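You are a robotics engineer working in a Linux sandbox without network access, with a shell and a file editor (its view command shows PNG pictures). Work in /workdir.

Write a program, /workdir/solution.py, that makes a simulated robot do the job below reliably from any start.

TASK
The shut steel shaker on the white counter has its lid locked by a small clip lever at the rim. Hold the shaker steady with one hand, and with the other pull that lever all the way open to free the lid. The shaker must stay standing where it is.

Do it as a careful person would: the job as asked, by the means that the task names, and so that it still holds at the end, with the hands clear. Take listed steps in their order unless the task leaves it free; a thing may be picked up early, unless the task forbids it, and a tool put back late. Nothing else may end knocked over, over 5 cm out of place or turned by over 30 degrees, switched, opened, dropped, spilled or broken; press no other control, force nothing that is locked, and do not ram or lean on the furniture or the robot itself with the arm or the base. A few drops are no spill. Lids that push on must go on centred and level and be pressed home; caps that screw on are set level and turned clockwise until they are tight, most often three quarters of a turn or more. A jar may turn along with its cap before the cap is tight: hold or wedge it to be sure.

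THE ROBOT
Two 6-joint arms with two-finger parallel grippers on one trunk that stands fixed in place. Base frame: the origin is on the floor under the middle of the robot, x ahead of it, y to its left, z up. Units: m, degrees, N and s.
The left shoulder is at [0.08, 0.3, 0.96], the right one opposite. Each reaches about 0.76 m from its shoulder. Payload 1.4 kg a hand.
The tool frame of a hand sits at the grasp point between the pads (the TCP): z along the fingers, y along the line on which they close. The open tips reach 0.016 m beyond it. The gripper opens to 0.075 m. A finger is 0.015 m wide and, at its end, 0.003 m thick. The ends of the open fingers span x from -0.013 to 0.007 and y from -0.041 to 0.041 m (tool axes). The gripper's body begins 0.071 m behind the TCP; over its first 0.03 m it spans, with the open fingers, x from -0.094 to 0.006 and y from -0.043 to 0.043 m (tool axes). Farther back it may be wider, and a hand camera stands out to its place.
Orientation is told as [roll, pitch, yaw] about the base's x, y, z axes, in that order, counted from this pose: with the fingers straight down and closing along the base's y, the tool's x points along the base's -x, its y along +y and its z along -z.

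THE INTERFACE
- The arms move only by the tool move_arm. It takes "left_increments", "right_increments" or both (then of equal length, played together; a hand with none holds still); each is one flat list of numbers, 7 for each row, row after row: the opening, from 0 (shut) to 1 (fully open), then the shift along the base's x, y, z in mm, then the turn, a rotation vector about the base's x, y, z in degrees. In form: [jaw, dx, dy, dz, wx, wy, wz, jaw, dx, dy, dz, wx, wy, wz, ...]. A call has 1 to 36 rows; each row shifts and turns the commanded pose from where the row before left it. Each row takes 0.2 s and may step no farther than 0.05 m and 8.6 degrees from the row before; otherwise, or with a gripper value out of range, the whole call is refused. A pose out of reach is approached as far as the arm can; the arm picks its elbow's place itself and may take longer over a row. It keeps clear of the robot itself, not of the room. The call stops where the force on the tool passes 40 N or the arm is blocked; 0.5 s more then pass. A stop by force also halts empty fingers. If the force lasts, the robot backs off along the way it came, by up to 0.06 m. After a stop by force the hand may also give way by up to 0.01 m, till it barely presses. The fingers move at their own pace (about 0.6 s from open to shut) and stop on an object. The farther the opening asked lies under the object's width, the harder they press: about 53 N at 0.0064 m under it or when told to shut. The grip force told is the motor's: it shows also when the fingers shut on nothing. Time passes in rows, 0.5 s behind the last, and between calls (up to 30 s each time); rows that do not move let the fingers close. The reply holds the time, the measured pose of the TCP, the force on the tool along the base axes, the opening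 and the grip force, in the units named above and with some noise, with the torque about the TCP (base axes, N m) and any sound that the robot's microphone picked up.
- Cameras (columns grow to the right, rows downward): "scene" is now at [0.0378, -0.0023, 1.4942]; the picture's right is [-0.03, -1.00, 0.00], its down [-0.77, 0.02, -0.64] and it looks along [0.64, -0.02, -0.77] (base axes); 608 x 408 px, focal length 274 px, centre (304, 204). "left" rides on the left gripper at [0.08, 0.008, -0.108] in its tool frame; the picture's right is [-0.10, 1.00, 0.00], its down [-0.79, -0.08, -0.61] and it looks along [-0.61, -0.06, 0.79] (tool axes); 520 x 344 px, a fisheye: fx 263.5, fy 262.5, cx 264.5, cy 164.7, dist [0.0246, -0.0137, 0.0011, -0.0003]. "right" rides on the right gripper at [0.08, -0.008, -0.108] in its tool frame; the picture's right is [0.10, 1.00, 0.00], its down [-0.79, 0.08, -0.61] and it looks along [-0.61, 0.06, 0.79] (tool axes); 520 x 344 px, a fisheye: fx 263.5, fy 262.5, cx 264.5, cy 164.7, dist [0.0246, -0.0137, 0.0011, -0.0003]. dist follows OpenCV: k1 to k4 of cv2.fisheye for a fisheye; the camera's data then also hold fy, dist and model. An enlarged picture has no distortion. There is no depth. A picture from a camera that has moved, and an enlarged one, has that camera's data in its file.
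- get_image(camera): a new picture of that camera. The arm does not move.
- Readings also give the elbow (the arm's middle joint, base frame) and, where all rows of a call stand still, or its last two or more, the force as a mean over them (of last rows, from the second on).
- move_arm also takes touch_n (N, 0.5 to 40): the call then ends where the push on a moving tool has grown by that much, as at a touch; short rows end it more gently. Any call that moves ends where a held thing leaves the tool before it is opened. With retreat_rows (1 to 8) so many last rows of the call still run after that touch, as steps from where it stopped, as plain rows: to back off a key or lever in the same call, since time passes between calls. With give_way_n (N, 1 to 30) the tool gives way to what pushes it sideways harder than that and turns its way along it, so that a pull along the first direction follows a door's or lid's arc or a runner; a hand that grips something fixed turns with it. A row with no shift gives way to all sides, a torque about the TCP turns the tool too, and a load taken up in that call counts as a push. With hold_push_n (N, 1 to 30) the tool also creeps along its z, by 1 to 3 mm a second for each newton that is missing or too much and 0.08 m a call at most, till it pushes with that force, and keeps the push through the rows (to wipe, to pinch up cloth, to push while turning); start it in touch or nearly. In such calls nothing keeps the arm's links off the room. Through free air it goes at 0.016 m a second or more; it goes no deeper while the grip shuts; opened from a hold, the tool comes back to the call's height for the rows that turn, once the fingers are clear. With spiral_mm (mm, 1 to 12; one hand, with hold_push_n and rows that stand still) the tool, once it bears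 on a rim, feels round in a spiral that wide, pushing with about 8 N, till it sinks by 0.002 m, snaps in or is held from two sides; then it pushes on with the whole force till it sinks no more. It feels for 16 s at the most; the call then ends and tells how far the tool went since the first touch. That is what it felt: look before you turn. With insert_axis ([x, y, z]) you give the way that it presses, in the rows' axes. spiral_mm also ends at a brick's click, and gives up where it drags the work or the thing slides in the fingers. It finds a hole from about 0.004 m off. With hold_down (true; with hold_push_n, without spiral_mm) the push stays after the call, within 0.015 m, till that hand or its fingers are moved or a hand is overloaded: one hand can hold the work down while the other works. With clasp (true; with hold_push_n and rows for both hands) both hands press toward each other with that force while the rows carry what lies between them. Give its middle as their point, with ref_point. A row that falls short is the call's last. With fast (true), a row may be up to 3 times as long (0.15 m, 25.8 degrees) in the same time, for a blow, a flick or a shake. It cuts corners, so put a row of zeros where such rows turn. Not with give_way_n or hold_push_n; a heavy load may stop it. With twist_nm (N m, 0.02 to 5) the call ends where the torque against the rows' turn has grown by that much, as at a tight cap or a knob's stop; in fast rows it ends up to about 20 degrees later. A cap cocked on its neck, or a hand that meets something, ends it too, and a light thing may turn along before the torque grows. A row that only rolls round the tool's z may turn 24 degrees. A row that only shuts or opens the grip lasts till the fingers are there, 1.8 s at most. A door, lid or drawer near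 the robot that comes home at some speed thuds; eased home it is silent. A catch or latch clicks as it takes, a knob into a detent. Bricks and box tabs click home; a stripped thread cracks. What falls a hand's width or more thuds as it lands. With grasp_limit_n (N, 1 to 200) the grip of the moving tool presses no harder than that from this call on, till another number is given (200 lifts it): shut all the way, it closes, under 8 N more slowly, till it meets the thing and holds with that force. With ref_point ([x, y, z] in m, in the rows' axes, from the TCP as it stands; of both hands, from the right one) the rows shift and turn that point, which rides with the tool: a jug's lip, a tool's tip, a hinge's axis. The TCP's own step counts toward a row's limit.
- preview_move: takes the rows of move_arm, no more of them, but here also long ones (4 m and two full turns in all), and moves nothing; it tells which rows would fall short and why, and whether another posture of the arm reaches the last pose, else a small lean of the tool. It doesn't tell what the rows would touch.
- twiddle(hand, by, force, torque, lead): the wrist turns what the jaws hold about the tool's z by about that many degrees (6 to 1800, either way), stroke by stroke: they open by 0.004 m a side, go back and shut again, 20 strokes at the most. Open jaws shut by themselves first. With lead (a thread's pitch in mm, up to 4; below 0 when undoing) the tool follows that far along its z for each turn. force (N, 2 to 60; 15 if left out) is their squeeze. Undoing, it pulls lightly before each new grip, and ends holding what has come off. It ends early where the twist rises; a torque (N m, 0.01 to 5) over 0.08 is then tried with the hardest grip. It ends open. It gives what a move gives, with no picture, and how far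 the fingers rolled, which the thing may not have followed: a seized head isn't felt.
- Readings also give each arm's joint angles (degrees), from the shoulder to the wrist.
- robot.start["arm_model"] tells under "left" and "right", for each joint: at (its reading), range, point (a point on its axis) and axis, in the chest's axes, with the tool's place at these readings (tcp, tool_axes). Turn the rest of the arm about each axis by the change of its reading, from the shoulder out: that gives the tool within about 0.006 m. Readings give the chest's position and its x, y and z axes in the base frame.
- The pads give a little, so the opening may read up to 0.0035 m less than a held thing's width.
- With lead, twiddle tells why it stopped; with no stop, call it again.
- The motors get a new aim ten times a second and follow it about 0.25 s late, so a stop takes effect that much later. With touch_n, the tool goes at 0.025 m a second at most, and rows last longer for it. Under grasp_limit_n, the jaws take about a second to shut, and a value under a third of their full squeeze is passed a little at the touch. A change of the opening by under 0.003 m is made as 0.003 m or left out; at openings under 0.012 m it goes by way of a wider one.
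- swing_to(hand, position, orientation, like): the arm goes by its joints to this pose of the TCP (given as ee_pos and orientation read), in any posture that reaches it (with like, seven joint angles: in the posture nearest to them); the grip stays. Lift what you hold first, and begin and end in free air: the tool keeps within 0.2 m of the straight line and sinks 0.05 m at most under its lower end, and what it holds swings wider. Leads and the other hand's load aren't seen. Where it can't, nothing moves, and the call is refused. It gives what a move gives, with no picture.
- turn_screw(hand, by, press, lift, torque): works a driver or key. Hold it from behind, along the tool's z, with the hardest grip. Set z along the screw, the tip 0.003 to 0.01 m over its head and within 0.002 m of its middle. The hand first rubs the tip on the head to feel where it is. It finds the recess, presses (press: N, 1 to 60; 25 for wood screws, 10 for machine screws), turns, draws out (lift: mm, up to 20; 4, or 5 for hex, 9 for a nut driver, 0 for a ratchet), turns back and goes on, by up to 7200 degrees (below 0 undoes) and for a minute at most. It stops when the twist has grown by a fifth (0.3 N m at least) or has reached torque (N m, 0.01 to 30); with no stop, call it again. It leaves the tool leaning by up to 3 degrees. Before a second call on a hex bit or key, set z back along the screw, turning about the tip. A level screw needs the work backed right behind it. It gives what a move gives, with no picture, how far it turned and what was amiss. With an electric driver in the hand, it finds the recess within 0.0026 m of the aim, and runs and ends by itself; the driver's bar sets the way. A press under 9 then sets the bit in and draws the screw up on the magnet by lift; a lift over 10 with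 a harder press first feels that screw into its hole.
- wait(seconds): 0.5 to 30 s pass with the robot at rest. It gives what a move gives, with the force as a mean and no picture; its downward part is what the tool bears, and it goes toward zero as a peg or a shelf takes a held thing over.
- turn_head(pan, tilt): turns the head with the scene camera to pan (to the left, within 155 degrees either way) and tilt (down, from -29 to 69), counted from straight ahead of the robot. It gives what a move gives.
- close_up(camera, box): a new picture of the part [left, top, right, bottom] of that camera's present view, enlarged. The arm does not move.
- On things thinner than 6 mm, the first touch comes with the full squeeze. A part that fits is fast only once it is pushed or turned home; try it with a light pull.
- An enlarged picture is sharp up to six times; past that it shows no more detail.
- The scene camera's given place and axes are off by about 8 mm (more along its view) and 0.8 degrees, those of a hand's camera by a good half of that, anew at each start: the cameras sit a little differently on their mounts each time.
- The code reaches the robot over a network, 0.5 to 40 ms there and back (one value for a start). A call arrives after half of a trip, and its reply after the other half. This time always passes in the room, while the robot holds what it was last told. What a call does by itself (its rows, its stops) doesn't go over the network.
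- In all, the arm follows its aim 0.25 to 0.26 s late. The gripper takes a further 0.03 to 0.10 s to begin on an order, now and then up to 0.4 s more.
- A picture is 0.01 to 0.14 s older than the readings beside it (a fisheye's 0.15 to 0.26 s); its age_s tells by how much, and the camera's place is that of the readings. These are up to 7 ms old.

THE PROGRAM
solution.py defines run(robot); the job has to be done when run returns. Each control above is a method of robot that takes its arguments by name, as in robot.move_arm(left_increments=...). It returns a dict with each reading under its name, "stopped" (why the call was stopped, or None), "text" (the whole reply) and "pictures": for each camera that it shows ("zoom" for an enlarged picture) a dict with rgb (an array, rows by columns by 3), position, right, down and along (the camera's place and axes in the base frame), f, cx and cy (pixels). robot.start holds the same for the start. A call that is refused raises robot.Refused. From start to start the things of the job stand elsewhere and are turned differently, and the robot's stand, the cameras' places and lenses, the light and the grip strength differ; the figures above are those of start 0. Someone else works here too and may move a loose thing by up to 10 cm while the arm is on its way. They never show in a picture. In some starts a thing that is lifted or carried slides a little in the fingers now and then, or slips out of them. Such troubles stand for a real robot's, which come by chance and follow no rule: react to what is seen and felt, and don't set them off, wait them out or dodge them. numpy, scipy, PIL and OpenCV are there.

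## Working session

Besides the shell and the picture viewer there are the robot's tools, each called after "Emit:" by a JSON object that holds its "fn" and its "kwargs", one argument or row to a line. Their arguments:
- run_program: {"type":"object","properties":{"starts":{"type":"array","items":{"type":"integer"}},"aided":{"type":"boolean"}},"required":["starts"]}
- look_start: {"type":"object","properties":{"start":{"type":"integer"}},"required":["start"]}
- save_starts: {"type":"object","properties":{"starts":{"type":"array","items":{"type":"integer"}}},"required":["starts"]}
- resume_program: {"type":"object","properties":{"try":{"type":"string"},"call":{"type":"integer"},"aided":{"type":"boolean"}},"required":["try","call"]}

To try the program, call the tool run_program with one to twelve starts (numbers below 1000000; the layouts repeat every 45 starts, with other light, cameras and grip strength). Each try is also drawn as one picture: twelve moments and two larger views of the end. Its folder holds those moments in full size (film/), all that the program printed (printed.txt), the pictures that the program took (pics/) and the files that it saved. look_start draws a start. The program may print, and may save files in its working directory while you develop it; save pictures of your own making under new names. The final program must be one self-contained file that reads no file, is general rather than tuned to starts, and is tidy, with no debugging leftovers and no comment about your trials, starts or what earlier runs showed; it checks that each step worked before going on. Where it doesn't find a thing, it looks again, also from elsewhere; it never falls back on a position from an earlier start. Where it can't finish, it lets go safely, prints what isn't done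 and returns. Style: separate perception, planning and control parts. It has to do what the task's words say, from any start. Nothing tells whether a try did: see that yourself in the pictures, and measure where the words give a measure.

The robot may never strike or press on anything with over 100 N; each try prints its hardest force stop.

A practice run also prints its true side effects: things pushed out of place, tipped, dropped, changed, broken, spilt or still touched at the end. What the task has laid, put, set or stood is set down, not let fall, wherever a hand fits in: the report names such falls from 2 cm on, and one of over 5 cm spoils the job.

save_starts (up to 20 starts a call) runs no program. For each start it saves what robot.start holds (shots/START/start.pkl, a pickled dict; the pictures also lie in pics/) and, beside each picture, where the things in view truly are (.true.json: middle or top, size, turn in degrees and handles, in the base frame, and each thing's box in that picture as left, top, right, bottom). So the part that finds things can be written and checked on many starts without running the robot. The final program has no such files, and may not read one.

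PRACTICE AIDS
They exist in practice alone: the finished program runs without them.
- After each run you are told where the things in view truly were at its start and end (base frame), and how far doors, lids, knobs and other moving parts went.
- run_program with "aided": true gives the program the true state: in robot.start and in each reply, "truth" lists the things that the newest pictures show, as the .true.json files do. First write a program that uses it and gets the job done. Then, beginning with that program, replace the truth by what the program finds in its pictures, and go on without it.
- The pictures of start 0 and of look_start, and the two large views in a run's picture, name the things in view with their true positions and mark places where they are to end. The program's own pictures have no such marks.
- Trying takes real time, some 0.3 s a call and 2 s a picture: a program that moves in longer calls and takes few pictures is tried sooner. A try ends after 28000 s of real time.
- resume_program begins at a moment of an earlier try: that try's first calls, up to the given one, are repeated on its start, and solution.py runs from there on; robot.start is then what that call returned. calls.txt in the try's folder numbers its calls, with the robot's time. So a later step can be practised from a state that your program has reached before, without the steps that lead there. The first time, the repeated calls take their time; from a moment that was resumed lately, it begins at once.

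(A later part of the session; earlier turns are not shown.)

Emit:
{"fn": "run_program", "kwargs": {
  "starts": [1001,2003,3011,4027,5039,6043,7057,8069,9077,10091,11103,12119],
  "aided": true
}}

```text
start 1001: the program ran to its end; ended at 25 s after 15 calls; force stops 0; side effects: none; picture: runs/048_start1001/film.png
truly, at the start (base frame, m): front steel shaker middle [0.5, 0.205, 0.982], turned -68.0 degrees; front steel shaker clip middle [0.466, 0.154, 1.05], turned to 0.0 degrees (shut 0.0, open 50.0); front steel shaker lid middle [0.495, 0.203, 1.058], turned to -0.0 degrees (shut 0.0, open 105.0)
truly, at the end (base frame, m): front steel shaker middle [0.5, 0.205, 0.982], turned -68.0 degrees; front steel shaker clip middle [0.466, 0.154, 1.05], turned to 0.0 degrees (shut 0.0, open 50.0); front steel shaker lid middle [0.495, 0.203, 1.058], turned to -0.0 degrees (shut 0.0, open 105.0)
truly, parts that move: front steel shaker clip turns from 0 (shut) to 50 (open) degrees: 0 at the start, 0 to 0 on the way, 0 at the end; front steel shaker lid turns from 0 (shut) to 105 (open) degrees: -0 at the start, -0 to -0 on the way, -0 at the end
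END survey [0.25] yaw err -2 pos err [ 4.1 -7.3] lever 0.5 cam [array([ 6. , -3.5, -5.7]), array([-3.3, -6.6, -0.4])] scores ['0.31', '0.25', '0.37', '0.25']
END clock 23.6 max tilt 0 min elbow 69.8 min score 0.25  T:d=[0 0 0] yaw+0 tilt0 lev=0.0

start 2003: the program ran to its end; ended at 24 s after 15 calls; force stops 0; side effects: none; picture: runs/048_start2003/film.png
truly, at the start (base frame, m): front steel shaker middle [0.604, -0.01, 0.982], turned -110.0 degrees; front steel shaker clip middle [0.545, -0.025, 1.05], turned to 0.0 degrees (shut 0.0, open 50.0); front steel shaker lid middle [0.599, -0.008, 1.058], turned to -0.0 degrees (shut 0.0, open 105.0)
truly, at the end (base frame, m): front steel shaker middle [0.604, -0.01, 0.982], turned -110.0 degrees; front steel shaker clip middle [0.545, -0.025, 1.05], turned to 0.0 degrees (shut 0.0, open 50.0); front steel shaker lid middle [0.599, -0.008, 1.058], turned to -0.0 degrees (shut 0.0, open 105.0)
truly, parts that move: front steel shaker clip turns from 0 (shut) to 50 (open) degrees: 0 at the start, 0 to 0 on the way, 0 at the end; front steel shaker lid turns from 0 (shut) to 105 (open) degrees: -0 at the start, -0 to -0 on the way, -0 at the end
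END survey [0.28] yaw err -2 pos err [ 2.9 -0.2] lever 1.0 cam [array([-0.2, -5.1,  0. ]), array([-0.2,  1.8, -1.4])] scores ['0.24', '0.28', '0.25', '0.26']
END clock 22.9 max tilt 0 min elbow 56.7 min score 0.24  T:d=[0 0 0] yaw+0 tilt0 lev=0.0

start 3011: the program ran to its end; ended at 24 s after 15 calls; force stops 0; side effects: none; picture: runs/048_start3011/film.png
truly, at the start (base frame, m): front steel shaker middle [0.615, 0.042, 0.982], turned -55.0 degrees; front steel shaker clip middle [0.594, -0.015, 1.05], turned to 0.0 degrees (shut 0.0, open 50.0); front steel shaker lid middle [0.61, 0.039, 1.058], turned to -0.0 degrees (shut 0.0, open 105.0)
truly, at the end (base frame, m): front steel shaker middle [0.615, 0.042, 0.982], turned -55.0 degrees; front steel shaker clip middle [0.594, -0.015, 1.05], turned to 0.0 degrees (shut 0.0, open 50.0); front steel shaker lid middle [0.61, 0.039, 1.058], turned to -0.0 degrees (shut 0.0, open 105.0)
truly, parts that move: front steel shaker clip turns from 0 (shut) to 50 (open) degrees: 0 at the start, 0 to 0 on the way, 0 at the end; front steel shaker lid turns from 0 (shut) to 105 (open) degrees: -0 at the start, -0 to -0 on the way, -0 at the end
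END survey [0.25] yaw err -0 pos err [ 0.6 -5.5] lever 0.5 cam [array([-9.1,  0.7,  6.5]), array([-2.7,  0.5,  4.5])] scores ['0.29', '0.31', '0.34', '0.30']
END clock 23.0 max tilt 0 min elbow 70.1 min score 0.29  T:d=[0 0 0] yaw+0 tilt0 lev=0.0

start 4027: the program ran to its end; ended at 24 s after 15 calls; force stops 0; side effects: none; picture: runs/048_start4027/film.png
truly, at the start (base frame, m): front steel shaker middle [0.567, 0.011, 0.982], turned -81.0 degrees; front steel shaker clip middle [0.522, -0.032, 1.05], turned to 0.0 degrees (shut 0.0, open 50.0); front steel shaker lid middle [0.561, 0.01, 1.058], turned to -0.0 degrees (shut 0.0, open 105.0)
truly, at the end (base frame, m): front steel shaker middle [0.567, 0.011, 0.982], turned -81.0 degrees; front steel shaker clip middle [0.522, -0.032, 1.05], turned to 0.0 degrees (shut 0.0, open 50.0); front steel shaker lid middle [0.561, 0.01, 1.058], turned to -0.0 degrees (shut 0.0, open 105.0)
truly, parts that move: front steel shaker clip turns from 0 (shut) to 50 (open) degrees: 0 at the start, 0 to 0 on the way, 0 at the end; front steel shaker lid turns from 0 (shut) to 105 (open) degrees: -0 at the start, -0 to -0 on the way, -0 at the end
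END survey [0.26] yaw err -1 pos err [ 3.1 -4. ] lever 0.5 cam [array([-6.6,  2.2,  0.5]), array([-0.7, -0.2,  6. ])] scores ['0.31', '0.27', '0.35', '0.28']
END clock 22.6 max tilt 0 min elbow 69.3 min score 0.27  T:d=[0 0 0] yaw+0 tilt0 lev=0.0

start 5039: the program ran to its end; ended at 25 s after 15 calls; force stops 0; side effects: none; picture: runs/048_start5039/film.png
truly, at the start (base frame, m): front steel shaker middle [0.492, 0.034, 0.982], turned -124.0 degrees; front steel shaker clip middle [0.43, 0.033, 1.05], turned to 0.0 degrees (shut 0.0, open 50.0); front steel shaker lid middle [0.487, 0.037, 1.058], turned to -0.0 degrees (shut 0.0, open 105.0)
truly, at the end (base frame, m): front steel shaker middle [0.492, 0.034, 0.982], turned -124.0 degrees; front steel shaker clip middle [0.43, 0.033, 1.05], turned to 0.0 degrees (shut 0.0, open 50.0); front steel shaker lid middle [0.487, 0.037, 1.058], turned to -0.0 degrees (shut 0.0, open 105.0)
truly, parts that move: front steel shaker clip turns from 0 (shut) to 50 (open) degrees: 0 at the start, 0 to 0 on the way, 0 at the end; front steel shaker lid turns from 0 (shut) to 105 (open) degrees: -0 at the start, -0 to -0 on the way, -0 at the end
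END survey [0.25] yaw err -1 pos err [-5.6 10.4] lever 1.0 cam [array([-6.9,  3.9,  6. ]), array([-3.8,  5.1,  4.6])] scores ['0.24', '0.25', '0.26', '0.27']
END clock 23.7 max tilt 0 min elbow 40.0 min score 0.24  T:d=[0 0 0] yaw+0 tilt0 lev=0.0

start 6043: the program ran to its end; ended at 24 s after 15 calls; force stops 0; side effects: none; picture: runs/048_start6043/film.png
truly, at the start (base frame, m): front steel shaker middle [0.705, -0.078, 0.982], turned -71.0 degrees; front steel shaker clip middle [0.669, -0.128, 1.05], turned to 0.0 degrees (shut 0.0, open 50.0)
truly, at the end (base frame, m): front steel shaker middle [0.705, -0.078, 0.982], turned -71.0 degrees; front steel shaker clip middle [0.669, -0.128, 1.05], turned to 0.0 degrees (shut 0.0, open 50.0); front steel shaker lid middle [0.7, -0.08, 1.058], turned to -0.0 degrees (shut 0.0, open 105.0)
truly, parts that move: front steel shaker clip turns from 0 (shut) to 50 (open) degrees: 0 at the start, 0 to 0 on the way, 0 at the end; front steel shaker lid turns from 0 (shut) to 105 (open) degrees: -0 at the start, -0 to -0 on the way, -0 at the end
END survey [0.27] yaw err -1 pos err [-10.4   1.3] lever 0.0 cam [array([ 3.5, -1.4,  2.6]), array([-5.2, -3.8, -0.7])] scores ['0.29', '0.30', '0.34', '0.31']
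END clock 23.2 max tilt 0 min elbow 69.7 min score 0.29  T:d=[0 0 0] yaw+0 tilt0 lev=0.0

start 7057: the program ran to its end; ended at 25 s after 15 calls; force stops 0; side effects: none; picture: runs/048_start7057/film.png
truly, at the start (base frame, m): front steel shaker middle [0.713, -0.116, 0.982], turned -119.0 degrees; front steel shaker clip middle [0.652, -0.122, 1.05], turned to 0.0 degrees (shut 0.0, open 50.0)
truly, at the end (base frame, m): front steel shaker middle [0.713, -0.116, 0.982], turned -119.0 degrees; front steel shaker clip middle [0.652, -0.122, 1.05], turned to 0.0 degrees (shut 0.0, open 50.0); front steel shaker lid middle [0.708, -0.113, 1.058], turned to -0.0 degrees (shut 0.0, open 105.0)
truly, parts that move: front steel shaker clip turns from 0 (shut) to 50 (open) degrees: 0 at the start, 0 to 0 on the way, 0 at the end; front steel shaker lid turns from 0 (shut) to 105 (open) degrees: -0 at the start, -0 to -0 on the way, -0 at the end
END survey [0.28] yaw err -1 pos err [6.4 6.8] lever 0.5 cam [array([-4.5,  3. , -0.2]), array([-0.3,  1.1,  0.2])] scores ['0.29', '0.26', '0.34', '0.27']
END clock 23.3 max tilt 0 min elbow 69.5 min score 0.26  T:d=[0 0 0] yaw+0 tilt0 lev=0.0

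start 8069: the program ran to its end; ended at 24 s after 15 calls; force stops 0; side effects: none; picture: runs/048_start8069/film.png
truly, at the start (base frame, m): front steel shaker middle [0.48, -0.145, 0.982], turned -100.0 degrees; front steel shaker clip middle [0.424, -0.171, 1.05], turned to 0.0 degrees (shut 0.0, open 50.0); front steel shaker lid middle [0.474, -0.144, 1.058], turned to -0.0 degrees (shut 0.0, open 105.0)
truly, at the end (base frame, m): front steel shaker middle [0.48, -0.145, 0.982], turned -100.0 degrees; front steel shaker clip middle [0.424, -0.171, 1.05], turned to 0.0 degrees (shut 0.0, open 50.0); front steel shaker lid middle [0.474, -0.144, 1.058], turned to -0.0 degrees (shut 0.0, open 105.0)
truly, parts that move: front steel shaker clip turns from 0 (shut) to 50 (open) degrees: 0 at the start, 0 to 0 on the way, 0 at the end; front steel shaker lid turns from 0 (shut) to 105 (open) degrees: -0 at the start, -0 to -0 on the way, -0 at the end
END survey [0.26] yaw err -1 pos err [-2.8  9. ] lever 0.0 cam [array([-1.1, -1.4,  2.4]), array([-1.9,  1.7,  2.9])] scores ['0.25', '0.27', '0.29', '0.27']
END clock 22.2 max tilt 0 min elbow 69.8 min score 0.25  T:d=[0 0 0] yaw+0 tilt0 lev=0.0

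start 9077: the program ran to its end; ended at 23 s after 15 calls; force stops 0; side effects: none; picture: runs/048_start9077/film.png
truly, at the start (base frame, m): front steel shaker middle [0.514, -0.111, 0.982], turned -122.0 degrees; front steel shaker clip middle [0.452, -0.114, 1.05], turned to 0.0 degrees (shut 0.0, open 50.0); front steel shaker lid middle [0.509, -0.108, 1.058], turned to -0.0 degrees (shut 0.0, open 105.0)
truly, at the end (base frame, m): front steel shaker middle [0.514, -0.111, 0.982], turned -122.0 degrees; front steel shaker clip middle [0.452, -0.114, 1.05], turned to 0.0 degrees (shut 0.0, open 50.0); front steel shaker lid middle [0.509, -0.108, 1.058], turned to -0.0 degrees (shut 0.0, open 105.0)
truly, parts that move: front steel shaker clip turns from 0 (shut) to 50 (open) degrees: 0 at the start, 0 to 0 on the way, 0 at the end; front steel shaker lid turns from 0 (shut) to 105 (open) degrees: -0 at the start, -0 to -0 on the way, -0 at the end
END survey [0.28] yaw err -1 pos err [-2.4 19.8] lever 0.5 cam [array([-0.4,  2.9,  7.4]), array([-2. ,  2.1, -1. ])] scores ['0.23', '0.29', '0.27', '0.28']
END clock 22.1 max tilt 0 min elbow 68.1 min score 0.23  T:d=[0 0 0] yaw+0 tilt0 lev=0.0

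start 10091: the program ran to its end; ended at 25 s after 15 calls; force stops 0; side effects: none; picture: runs/048_start10091/film.png
truly, at the start (base frame, m): front steel shaker middle [0.5, 0.205, 0.982], turned -68.0 degrees; front steel shaker clip middle [0.466, 0.154, 1.05], turned to 0.0 degrees (shut 0.0, open 50.0); front steel shaker lid middle [0.495, 0.203, 1.058], turned to -0.0 degrees (shut 0.0, open 105.0)
truly, at the end (base frame, m): front steel shaker middle [0.5, 0.205, 0.982], turned -68.0 degrees; front steel shaker clip middle [0.466, 0.154, 1.05], turned to 0.0 degrees (shut 0.0, open 50.0); front steel shaker lid middle [0.495, 0.203, 1.058], turned to -0.0 degrees (shut 0.0, open 105.0)
truly, parts that move: front steel shaker clip turns from 0 (shut) to 50 (open) degrees: 0 at the start, 0 to 0 on the way, 0 at the end; front steel shaker lid turns from 0 (shut) to 105 (open) degrees: -0 at the start, -0 to -0 on the way, -0 at the end
END survey [0.27] yaw err -2 pos err [-13.5  -8.2] lever 1.0 cam [array([-4.7, -0.9, -1.4]), array([-2. , -5.6,  6.4])] scores ['0.27', '0.28', '0.32', '0.28']
END clock 23.4 max tilt 0 min elbow 69.6 min score 0.27  T:d=[0 0 0] yaw+0 tilt0 lev=0.0

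start 11103: the program ran to its end; ended at 24 s after 15 calls; force stops 0; side effects: none; picture: runs/048_start11103/film.png
truly, at the start (base frame, m): front steel shaker middle [0.48, 0.015, 0.982], turned -167.0 degrees; front steel shaker clip middle [0.435, 0.056, 1.05], turned to 0.0 degrees (shut 0.0, open 50.0); front steel shaker lid middle [0.479, 0.02, 1.058], turned to -0.0 degrees (shut 0.0, open 105.0)
truly, at the end (base frame, m): front steel shaker middle [0.48, 0.015, 0.982], turned -167.0 degrees; front steel shaker clip middle [0.435, 0.056, 1.05], turned to 0.0 degrees (shut 0.0, open 50.0); front steel shaker lid middle [0.479, 0.02, 1.058], turned to -0.0 degrees (shut 0.0, open 105.0)
truly, parts that move: front steel shaker clip turns from 0 (shut) to 50 (open) degrees: 0 at the start, 0 to 0 on the way, 0 at the end; front steel shaker lid turns from 0 (shut) to 105 (open) degrees: -0 at the start, -0 to -0 on the way, -0 at the end
END survey [0.29] yaw err -1 pos err [-15.8  10. ] lever 0.5 cam [array([-11.2,   1. ,  10.2]), array([-5.1,  0.7,  6.3])] scores ['0.27', '0.26', '0.27', '0.28']
END clock 22.7 max tilt 0 min elbow 69.4 min score 0.26  T:d=[0 0 0] yaw+0 tilt0 lev=0.0

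start 12119: the program ran to its end; ended at 25 s after 16 calls; force stops 0; side effects: none; picture: runs/048_start12119/film.png
truly, at the start (base frame, m): front steel shaker middle [0.48, -0.145, 0.982], turned -100.0 degrees; front steel shaker clip middle [0.424, -0.171, 1.05], turned to 0.0 degrees (shut 0.0, open 50.0); front steel shaker lid middle [0.474, -0.144, 1.058], turned to -0.0 degrees (shut 0.0, open 105.0)
truly, at the end (base frame, m): front steel shaker middle [0.48, -0.145, 0.982], turned -100.0 degrees; front steel shaker clip middle [0.424, -0.171, 1.05], turned to 0.0 degrees (shut 0.0, open 50.0); front steel shaker lid middle [0.474, -0.144, 1.058], turned to -0.0 degrees (shut 0.0, open 105.0)
truly, parts that move: front steel shaker clip turns from 0 (shut) to 50 (open) degrees: 0 at the start, 0 to 0 on the way, 0 at the end; front steel shaker lid turns from 0 (shut) to 105 (open) degrees: -0 at the start, -0 to -0 on the way, -0 at the end
END survey [0.26] yaw err -1 pos err [ 9.2 -6.4] lever 0.0 cam [array([ 2.1,  0.2, -1.1]), array([-5.7, -0.5, -0.9])] scores ['0.26', '0.30', '0.30', '0.29']
END clock 23.4 max tilt 0 min elbow 69.5 min score 0.26  T:d=[0 0 0] yaw+0 tilt0 lev=0.0
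```

```bash
cd /workdir/dev; cat build.sh; sh build.sh; cp sol.py ../solution.py; wc ../solution.py; sed -n 1,420p ../solution.py
```

```text
cd /workdir/dev; cat a_geom.py b_percept.py c_*.py d_*.py e_*.py f_*.py > sol.py
 1198  6192 55228 ../solution.py
"""Open the clip lever of a steel shaker while the other hand holds the shaker steady."""
from dataclasses import dataclass
from functools import cached_property
from itertools import product

import cv2
import numpy as np
from scipy.spatial.transform import Rotation

# ---------------------------------------------------------------------------
# Geometry (metres and degrees)
# ---------------------------------------------------------------------------

EX, EY, EZ = np.eye(3)
FINGERS_DOWN = np.diag([-1.0, 1.0, -1.0])
SIDES = {"left": 1, "right": -1}


def norm(v):
    return float(np.linalg.norm(v))


def unit(v):
    return v / (np.linalg.norm(v, axis=-1, keepdims=True) + 1e-12)


def rot(vector):
    """Matrix of a rotation vector in degrees."""
    return cv2.Rodrigues(np.radians(vector, dtype=float))[0]


def rot_vector(matrix):
    return Rotation.from_matrix(matrix).as_rotvec(degrees=True)


def orthonormal(columns):
    return Rotation.from_matrix(np.array(columns, float).T).as_matrix()


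def bearing(v):
    return float(np.degrees(np.arctan2(v[1], v[0])))


@dataclass(frozen=True)
class Pose:
    R: np.ndarray
    p: np.ndarray

    def __matmul__(self, other):
        return Pose(self.R @ other.R, self.apply(other.p))

    def apply(self, points):
        return np.asarray(points) @ self.R.T + self.p

    def inverse(self):
        return Pose(self.R.T, -self.R.T @ self.p)

    def shifted(self, shift):
        return Pose(self.R, self.p + shift)

    def turned(self, vector, about):
        turn = rot(vector)
        return Pose(turn @ self.R, about + turn @ (self.p - about))

    def backed(self, distance):
        """The pose drawn back along its own z."""
        return self.shifted(-distance * self.R[:, 2])

    def step_to(self, other):
        return other.p - self.p, rot_vector(other.R @ self.R.T)


IDENTITY = Pose(np.eye(3), np.zeros(3))


def straight_line(start, end, pace):
    """Poses from `start` to `end`, no more than `pace` (a shift and a turn) apart."""
    shift, turn = start.step_to(end)
    count = 1 + int(max(norm(shift) / pace[0], norm(turn) / pace[1]))
    return [start.turned(part * turn, start.p).shifted(part * shift)
            for part in np.linspace(0, 1, count + 1)[1:]]


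def within(pose, target, tolerance):
    """Whether a pose lies at the target, by a tolerance along each of the target's axes."""
    return bool((np.abs(target.inverse().apply(pose.p)) <= tolerance).all())


def hand_pose(position, heading, dip, roll=0.0):
    """Fingers pointing towards `heading`, `dip` below the horizontal."""
    axes = rot(heading * EZ) @ rot((dip - 90.0) * EY) @ FINGERS_DOWN @ rot(roll * EZ)
    return Pose(axes, np.asarray(position, float))


# ---------------------------------------------------------------------------
# The shaker's shape. Its frame: origin under its middle, z up, x to the lever.
# ---------------------------------------------------------------------------

COUNTER_HEIGHT = 0.90
WALL_RADIUS = 0.0507
RIM_RADIUS, RIM_BOTTOM, RIM_TOP = 0.0523, 0.1548, 0.1619
FOOT_RADIUS, FOOT_HEIGHT = 0.052, 0.0017
LID_TOP = 0.172
LID_PROFILE = ((0.029, 0.040, RIM_RADIUS), (LID_TOP, 0.166, RIM_TOP))  # radii, heights
OVERALL_RADIUS = 0.073
UPPER_MIDDLE = 0.14 * EZ
LEVER_PIVOT = np.array([0.0548, 0.0, 0.1245])
LEVER_WIDTH = 0.015
LEVER_TRAVEL = 50.0
LID_TAB_BEARING = -38.0
HINGE_BEARING = LID_TAB_BEARING + 180.0

BODY, LEVER, FITTING = range(3)
SOLID_DISCS = (  # radius, bottom, top: what hides edges behind it
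    (WALL_RADIUS - 0.0004, 0.0, RIM_BOTTOM),
    (RIM_RADIUS - 0.0004, RIM_BOTTOM + 0.0002, RIM_TOP - 0.0002),
    (0.040, RIM_BOTTOM, 0.165),
    (0.029, RIM_BOTTOM, 0.170),
)
BOXES = (  # part, bearing, lowest corner, highest corner
    (LEVER, 0.0, (0.0544, -0.0074, 0.1262), (0.0572, 0.0074, 0.1641)),
    (LEVER, 0.0, (0.0503, -0.0074, 0.1641), (0.0730, 0.0074, 0.1679)),
    (FITTING, 0.0, (0.0495, 0.0093, 0.1194), (0.0586, 0.0113, 0.1289)),
    (FITTING, 0.0, (0.0495, -0.0113, 0.1194), (0.0586, -0.0093, 0.1289)),
    (FITTING, LID_TAB_BEARING, (0.0505, -0.0115, 0.1573), (0.0705, 0.0115, 0.1608)),
    (FITTING, HINGE_BEARING, (0.0506, -0.0135, 0.0690), (0.0647, 0.0135, 0.1524)),
    (FITTING, HINGE_BEARING, (0.0547, 0.0110, 0.1524), (0.0647, 0.0135, 0.1636)),
    (FITTING, HINGE_BEARING, (0.0547, -0.0135, 0.1524), (0.0647, -0.0110, 0.1636)),
)


def lever_motion(angle):
    """Carries points of the shut lever to where they lie at this opening."""
    return IDENTITY.turned(angle * EY, LEVER_PIVOT)


def standing(position, heading):
    return Pose(rot(heading * EZ), np.asarray(position, float))


# ---------------------------------------------------------------------------
# Perception: the shaker's outline is matched to the edges in a picture
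# ---------------------------------------------------------------------------

@dataclass(frozen=True)
class Edges:
    """Points on edges, with the edges' directions, weights and parts."""
    points: np.ndarray
    tangents: np.ndarray
    weights: np.ndarray
    parts: np.ndarray

    @staticmethod
    def join(pieces):
        return Edges(*(np.concatenate(field) for field in
                       zip(*((e.points, e.tangents, e.weights, e.parts) for e in pieces))))

    @staticmethod
    def line(start, end, spacing, weight=1.0, part=BODY):
        span = np.subtract(end, start)
        n = max(1, round(norm(span) / spacing))
        return Edges(start + np.outer((np.arange(n) + 0.5) / n, span),
                     np.tile(unit(span), (n, 1)), np.full(n, weight), np.full(n, part))

    @staticmethod
    def circle(radius, height, spacing, weight):
        n = int(2 * np.pi * radius / spacing)
        angles = np.arange(n) * 2 * np.pi / n
        outward = np.c_[np.cos(angles), np.sin(angles), np.zeros(n)]
        return Edges(radius * outward + height * EZ, np.cross(EZ, outward),
                     np.full(n, weight), np.full(n, BODY))

    def where(self, keep):
        return Edges(self.points[keep], self.tangents[keep], self.weights[keep], self.parts[keep])

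    def weighted(self, factors):
        return Edges(self.points, self.tangents, self.weights * factors, self.parts)

    def placed(self, pose):
        return Edges(pose.apply(self.points), self.tangents @ pose.R.T, self.weights, self.parts)


def box_edges(part, corners, eye):
    """The edges of a box that face the eye; silhouettes weigh more than creases."""
    facing = np.array([eye < corners[0], eye > corners[1]], int)
    pieces = []
    for k, a, b in product(range(3), (0, 1), (0, 1)):
        i, j = (k + 1) % 3, (k + 2) % 3
        faces = facing[a, i] + facing[b, j]
        if faces:
            ends = corners.copy()
            ends[:, i], ends[:, j] = corners[a, i], corners[b, j]
            pieces.append(Edges.line(*ends, 0.003, 1.0 / faces, part))
    return Edges.join(pieces)


def unhidden(starts, rays, boxes):
    """Which rays leave the shaker without passing through it."""
    free = np.ones(len(starts), bool)
    a = (rays[:, :2] ** 2).sum(1)
    b = (starts[:, :2] * rays[:, :2]).sum(1)
    for radius, bottom, top in SOLID_DISCS:
        root = np.sqrt(np.maximum(b * b - a * ((starts[:, :2] ** 2).sum(1) - radius ** 2), 0))
        caps = (np.array([[bottom], [top]]) - starts[:, 2]) / (rays[:, 2] + 1e-12)
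        enter = np.maximum(np.maximum((-root - b) / a, caps.min(0)), 0)
        free &= np.minimum((root - b) / a, caps.max(0)) <= enter
    for _, pose, corners in boxes:
        inner = corners + np.array([[1e-4], [-1e-4]])
        sides = (inner[:, None] - pose.inverse().apply(starts)) / (rays @ pose.R + 1e-12)
        free &= sides.max(0).min(1) <= np.maximum(sides.min(0).max(1), 0)
    return free


def outline(eye, lever=0.0, parts=(BODY, LEVER, FITTING)):
    """The shaker's edges that show from `eye`, all in the shaker's frame."""
    pieces = [Edges.circle(FOOT_RADIUS, FOOT_HEIGHT, 0.005, 1.5),
              Edges.circle(RIM_RADIUS, RIM_TOP, 0.004, 1.3),
              Edges.circle(RIM_RADIUS, RIM_BOTTOM, 0.005, 0.5)]
    graze = np.degrees(np.arccos(min(1.0, WALL_RADIUS / norm(eye[:2]))))
    for side in (-1, 1):
        foot = rot((bearing(eye) + side * graze) * EZ) @ (WALL_RADIUS * EX)
        pieces.append(Edges.line(foot + 0.006 * EZ, foot + RIM_BOTTOM * EZ, 0.004, 1.5))
    boxes = [(part, lever_motion(lever) if part == LEVER else standing(np.zeros(3), turn),
              np.array(corners)) for part, turn, *corners in BOXES if part in parts]
    pieces += [box_edges(part, corners, pose.inverse().apply(eye)).placed(pose)
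               for part, pose, corners in boxes]
    edges = Edges.join(pieces)
    rays = unit(eye - edges.points)
    edges = edges.weighted(np.linalg.norm(np.cross(edges.tangents, rays), axis=1))
    return edges.where(unhidden(edges.points + 0.0004 * rays, rays, boxes))


class View:
    """A picture with its camera, and its edge strength for each edge direction."""
    DIRECTIONS = 12

    def __init__(self, picture, correction=IDENTITY):
        self.picture = picture
        self.eye = correction.apply(picture["position"])
        self.axes = correction.R @ orthonormal([picture[k] for k in ("right", "down", "along")])
        self.focal = np.array([picture["f"], picture.get("fy", picture["f"])])
        self.centre = np.array([picture["cx"], picture["cy"]]) - 0.5
        self.size = np.array(picture["rgb"].shape[1::-1])

    def project(self, points):
        local = (points - self.eye) @ self.axes
        if self.picture.get("model") == "fisheye":
            off_axis = np.linalg.norm(local[..., :2], axis=-1, keepdims=True) + 1e-12
            angle = np.arctan2(off_axis, local[..., 2:])
            scale = angle * np.polyval([*self.picture["dist"][::-1], 1.0], angle ** 2) / off_axis
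        else:
            scale = 1.0 / np.maximum(local[..., 2:], 1e-3)
        return self.centre + self.focal * local[..., :2] * scale

    def ray(self, pixel):
        """The direction in which a pixel of an undistorted picture looks."""
        return unit(self.axes @ np.append((pixel - self.centre) / self.focal, 1.0))

    def box_round(self, centre, radius):
        """The part of the picture that shows a ball; None if it shows little of it."""
        middle, half = self.project(centre), radius * self.focal / norm(centre - self.eye)
        low, high = np.maximum(middle - half, 0), np.minimum(middle + half, self.size)
        return [int(v) for v in (*low, *high)] if (high - low > 0.5 * half).all() else None

    def inside(self, pixels):
        return ((pixels >= 1) & (pixels < self.size - 2)).all(-1)

    def trace(self, points, tangents):
        """Pixels, normals and direction indices of edge points."""
        pixels = self.project(points)
        along = unit(self.project(points + 1e-4 * tangents) - pixels)
        normals = along[..., ::-1] * (-1, 1)
        turns = np.arctan2(normals[..., 1], normals[..., 0]) / np.pi
        return pixels, normals, np.round(turns * self.DIRECTIONS).astype(int) % self.DIRECTIONS

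    @cached_property
    def log_image(self):
        return cv2.GaussianBlur(np.log(self.picture["rgb"].astype(np.float32) + 25), (0, 0), 0.8)

    @cached_property
    def strength(self):
        y, x = np.mgrid[-6:7, -6:7]
        slopes = []
        for angle in np.arange(self.DIRECTIONS) * np.pi / self.DIRECTIONS:
            across = x * np.cos(angle) + y * np.sin(angle)
            along = y * np.cos(angle) - x * np.sin(angle)
            kernel = across * np.exp(-0.5 * ((across / 0.8) ** 2 + (along / 2.2) ** 2))
            slope = cv2.filter2D(self.log_image, -1, kernel / (kernel * across).sum())
            slopes.append(np.sqrt((slope ** 2).mean(2)))
        slopes = np.array(slopes)
        grain = max(0.008, 3 * float(np.median(slopes[:, ::4, ::4])))
        clutter = np.array([cv2.GaussianBlur(slope, (0, 0), 4) for slope in slopes])
        edge = np.maximum(slopes - np.roll(slopes, self.DIRECTIONS // 2, axis=0), 0)
        return edge / (edge + grain + clutter)

    def contrast(self, blur):
        """Edge strength above that of the surroundings, spread over `blur` pixels."""
        return np.array([cv2.GaussianBlur(layer, (0, 0), blur) - cv2.GaussianBlur(layer, (0, 0), 8)
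                         for layer in self.strength])

    @cached_property
    def fine(self):
        return self.contrast(0.5)

    @cached_property
    def broad(self):
        return self.contrast(2.0)

    def sample(self, layers, pixels, directions):
        inside = self.inside(pixels)
        pixels = pixels * inside[..., None]
        whole = pixels.astype(int)
        (i, j), (u, v) = np.moveaxis(whole, -1, 0), np.moveaxis(pixels - whole, -1, 0)
        upper = layers[directions, j, i] * (1 - u) + layers[directions, j, i + 1] * u
        lower = layers[directions, j + 1, i] * (1 - u) + layers[directions, j + 1, i + 1] * u
        return inside * (upper * (1 - v) + lower * v)

    def support(self, edges, layers):
        """The mean contrast under those edges that fall within the picture."""
        pixels, _, directions = self.trace(edges.points, edges.tangents)
        shown = max(edges.weights @ self.inside(pixels), 0.5 * edges.weights.sum(), 1e-9)
        return float(edges.weights @ self.sample(layers, pixels, directions) / shown)


def best_shift(layers, pixels, layer_of, weights, reach, stride=1):
    """The shift of all pixels, up to `reach`, with the greatest weighted sum of the layers."""
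    padded = np.pad(layers[:, ::stride, ::stride], ((0, 0),) + ((2 * (reach // stride),) * 2,) * 2)
    r = reach // stride
    total = np.zeros((2 * r + 1, 2 * r + 1), np.float32)
    for (x, y), k, weight in zip(np.round(pixels / stride).astype(int) + r, layer_of, weights):
        if 0 <= x < padded.shape[2] - 2 * r and 0 <= y < padded.shape[1] - 2 * r:
            total += np.float32(weight) * padded[k, y:y + 2 * r + 1, x:x + 2 * r + 1]
    row, column = np.unravel_index(total.argmax(), total.shape)
    return total[row, column] / np.abs(weights).sum(), stride * np.array([column - r, row - r])


class Matcher:
    """Fits the shaker's pose to one view."""

    def __init__(self, view, lever=0.0, parts=(BODY, LEVER, FITTING)):
        self.view, self.lever, self.parts = view, lever, parts

    def edges(self, pose):
        return outline(pose.inverse().apply(self.view.eye), self.lever, self.parts)

    def score(self, pose):
        return self.view.support(self.edges(pose).placed(pose), self.view.fine)

    def refine(self, pose, widths=((6, 5, 4, 3), (3, 2, 2, 1.5), (1.5, 1, 1, 1))):
        """Draws the outline onto the nearest edges, looking ever less far for them."""
        view = self.view
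        damping = np.diag(np.repeat([0.01, 0.1], 3) ** -2.0)
        for stage in widths:
            shape = self.edges(pose)
            for width in stage:
                edges, middle = shape.placed(pose), pose.apply(UPPER_MIDDLE)
                pixels, normals, directions = view.trace(edges.points, edges.tangents)
                offsets = np.linspace(-2.5, 2.5, 21)
                probes = pixels[:, None] + normals[:, None] * width * offsets[:, None]
                pull = view.sample(view.strength, probes, directions[:, None]) ** 2
                pull *= np.exp(-0.5 * offsets ** 2)
                mass = pull.sum(1) + 1e-9
                weights = edges.weights * mass / (mass + 0.3)
                moved = view.project(edges.points + 1e-4 * np.eye(3)[:, None]) - pixels
                slope = (moved * normals).sum(-1).T / (1e-4 * width)
                jacobian = np.c_[slope, np.cross(edges.points - middle, slope)]
                step = 1.4 * np.linalg.solve(jacobian.T @ (jacobian * weights[:, None]) + damping,
                                             jacobian.T @ (weights * (pull @ offsets) / mass))
                pose = pose.turned(np.degrees(step[3:]), middle).shifted(step[:3])
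        return pose

    def varied(self, pose, about, scale, roll=0.0, yaw=0.0, nod=0.0):
        """The pose changed so that the point `about` keeps its place in the picture."""
        sight = about - self.view.eye
        turn = roll * unit(sight) + yaw * pose.R[:, 2] + nod * unit(np.cross(sight, EZ))
        return pose.turned(turn, about).shifted((scale - 1) * sight)

    def slide(self, pose, reach):
        """Swings the pose round the eye to where its outline is best supported."""
        view, edges = self.view, self.edges(pose).placed(pose)
        pixels, _, directions = view.trace(edges.points, edges.tangents)
        score, shift = best_shift(view.broad, pixels, directions, edges.weights, reach, 2)
        middle = view.project(pose.apply(UPPER_MIDDLE))
        swing = np.cross(view.ray(middle), view.ray(middle + shift))
        return score, pose.turned(np.degrees(swing), view.eye)

    def search(self, guess, reach, scales, rolls, hops):
        """The best fit round a guess: a sweep, then hops out of false optima."""
        middle = guess.apply(UPPER_MIDDLE)
        seeds = sorted((self.slide(self.varied(guess, middle, scale, roll), reach)
                        for scale in scales for roll in rolls), key=lambda seed: -seed[0])
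        best = max((self.refine(pose) for _, pose in seeds[:4 + len(seeds) // 8]), key=self.score)
        random = np.random.default_rng(0)
        for _ in range(hops):
            points = best.apply(self.edges(best).points)
            points = points[self.view.inside(self.view.project(points))]
            if not len(points):
                break
            trials = [self.varied(best, random.choice(points), random.normal(1, 0.04),
                                  *random.normal(0, (1.5, 3.5, 3.5))) for _ in range(3)]
            _, seed = max((self.slide(trial, 16) for trial in trials), key=lambda seed: seed[0])
            best = max(best, self.refine(seed), key=self.score)
        return best


def likely_places(view, count=3):
    """Places on the counter where a wide picture may show the shaker, best first."""
    grid = np.mgrid[0.25:0.95:0.005, -0.55:0.55:0.005].reshape(2, -1).T
    places = np.c_[grid, np.full(len(grid), COUNTER_HEIGHT)]
    shape = outline(np.array([0.55, 0.0, view.eye[2] - COUNTER_HEIGHT]), parts=(BODY,))
    shape = shape.where(slice(None, None, 2))
    layers, scores = view.contrast(1.0), []
    for batch in np.array_split(places, 16):
        facing = unit((view.eye - batch) * (1, 1, 0))
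        frames = np.stack([facing, np.cross(EZ, facing), np.tile(EZ, (len(batch), 1))], axis=1)
        pixels, _, directions = view.trace(batch[:, None] + shape.points @ frames,
                                           shape.tangents @ frames)
        scores.append(view.sample(layers, pixels, directions) @ shape.weights)
    scores, found = np.concatenate(scores), []
    for _ in range(count):
```

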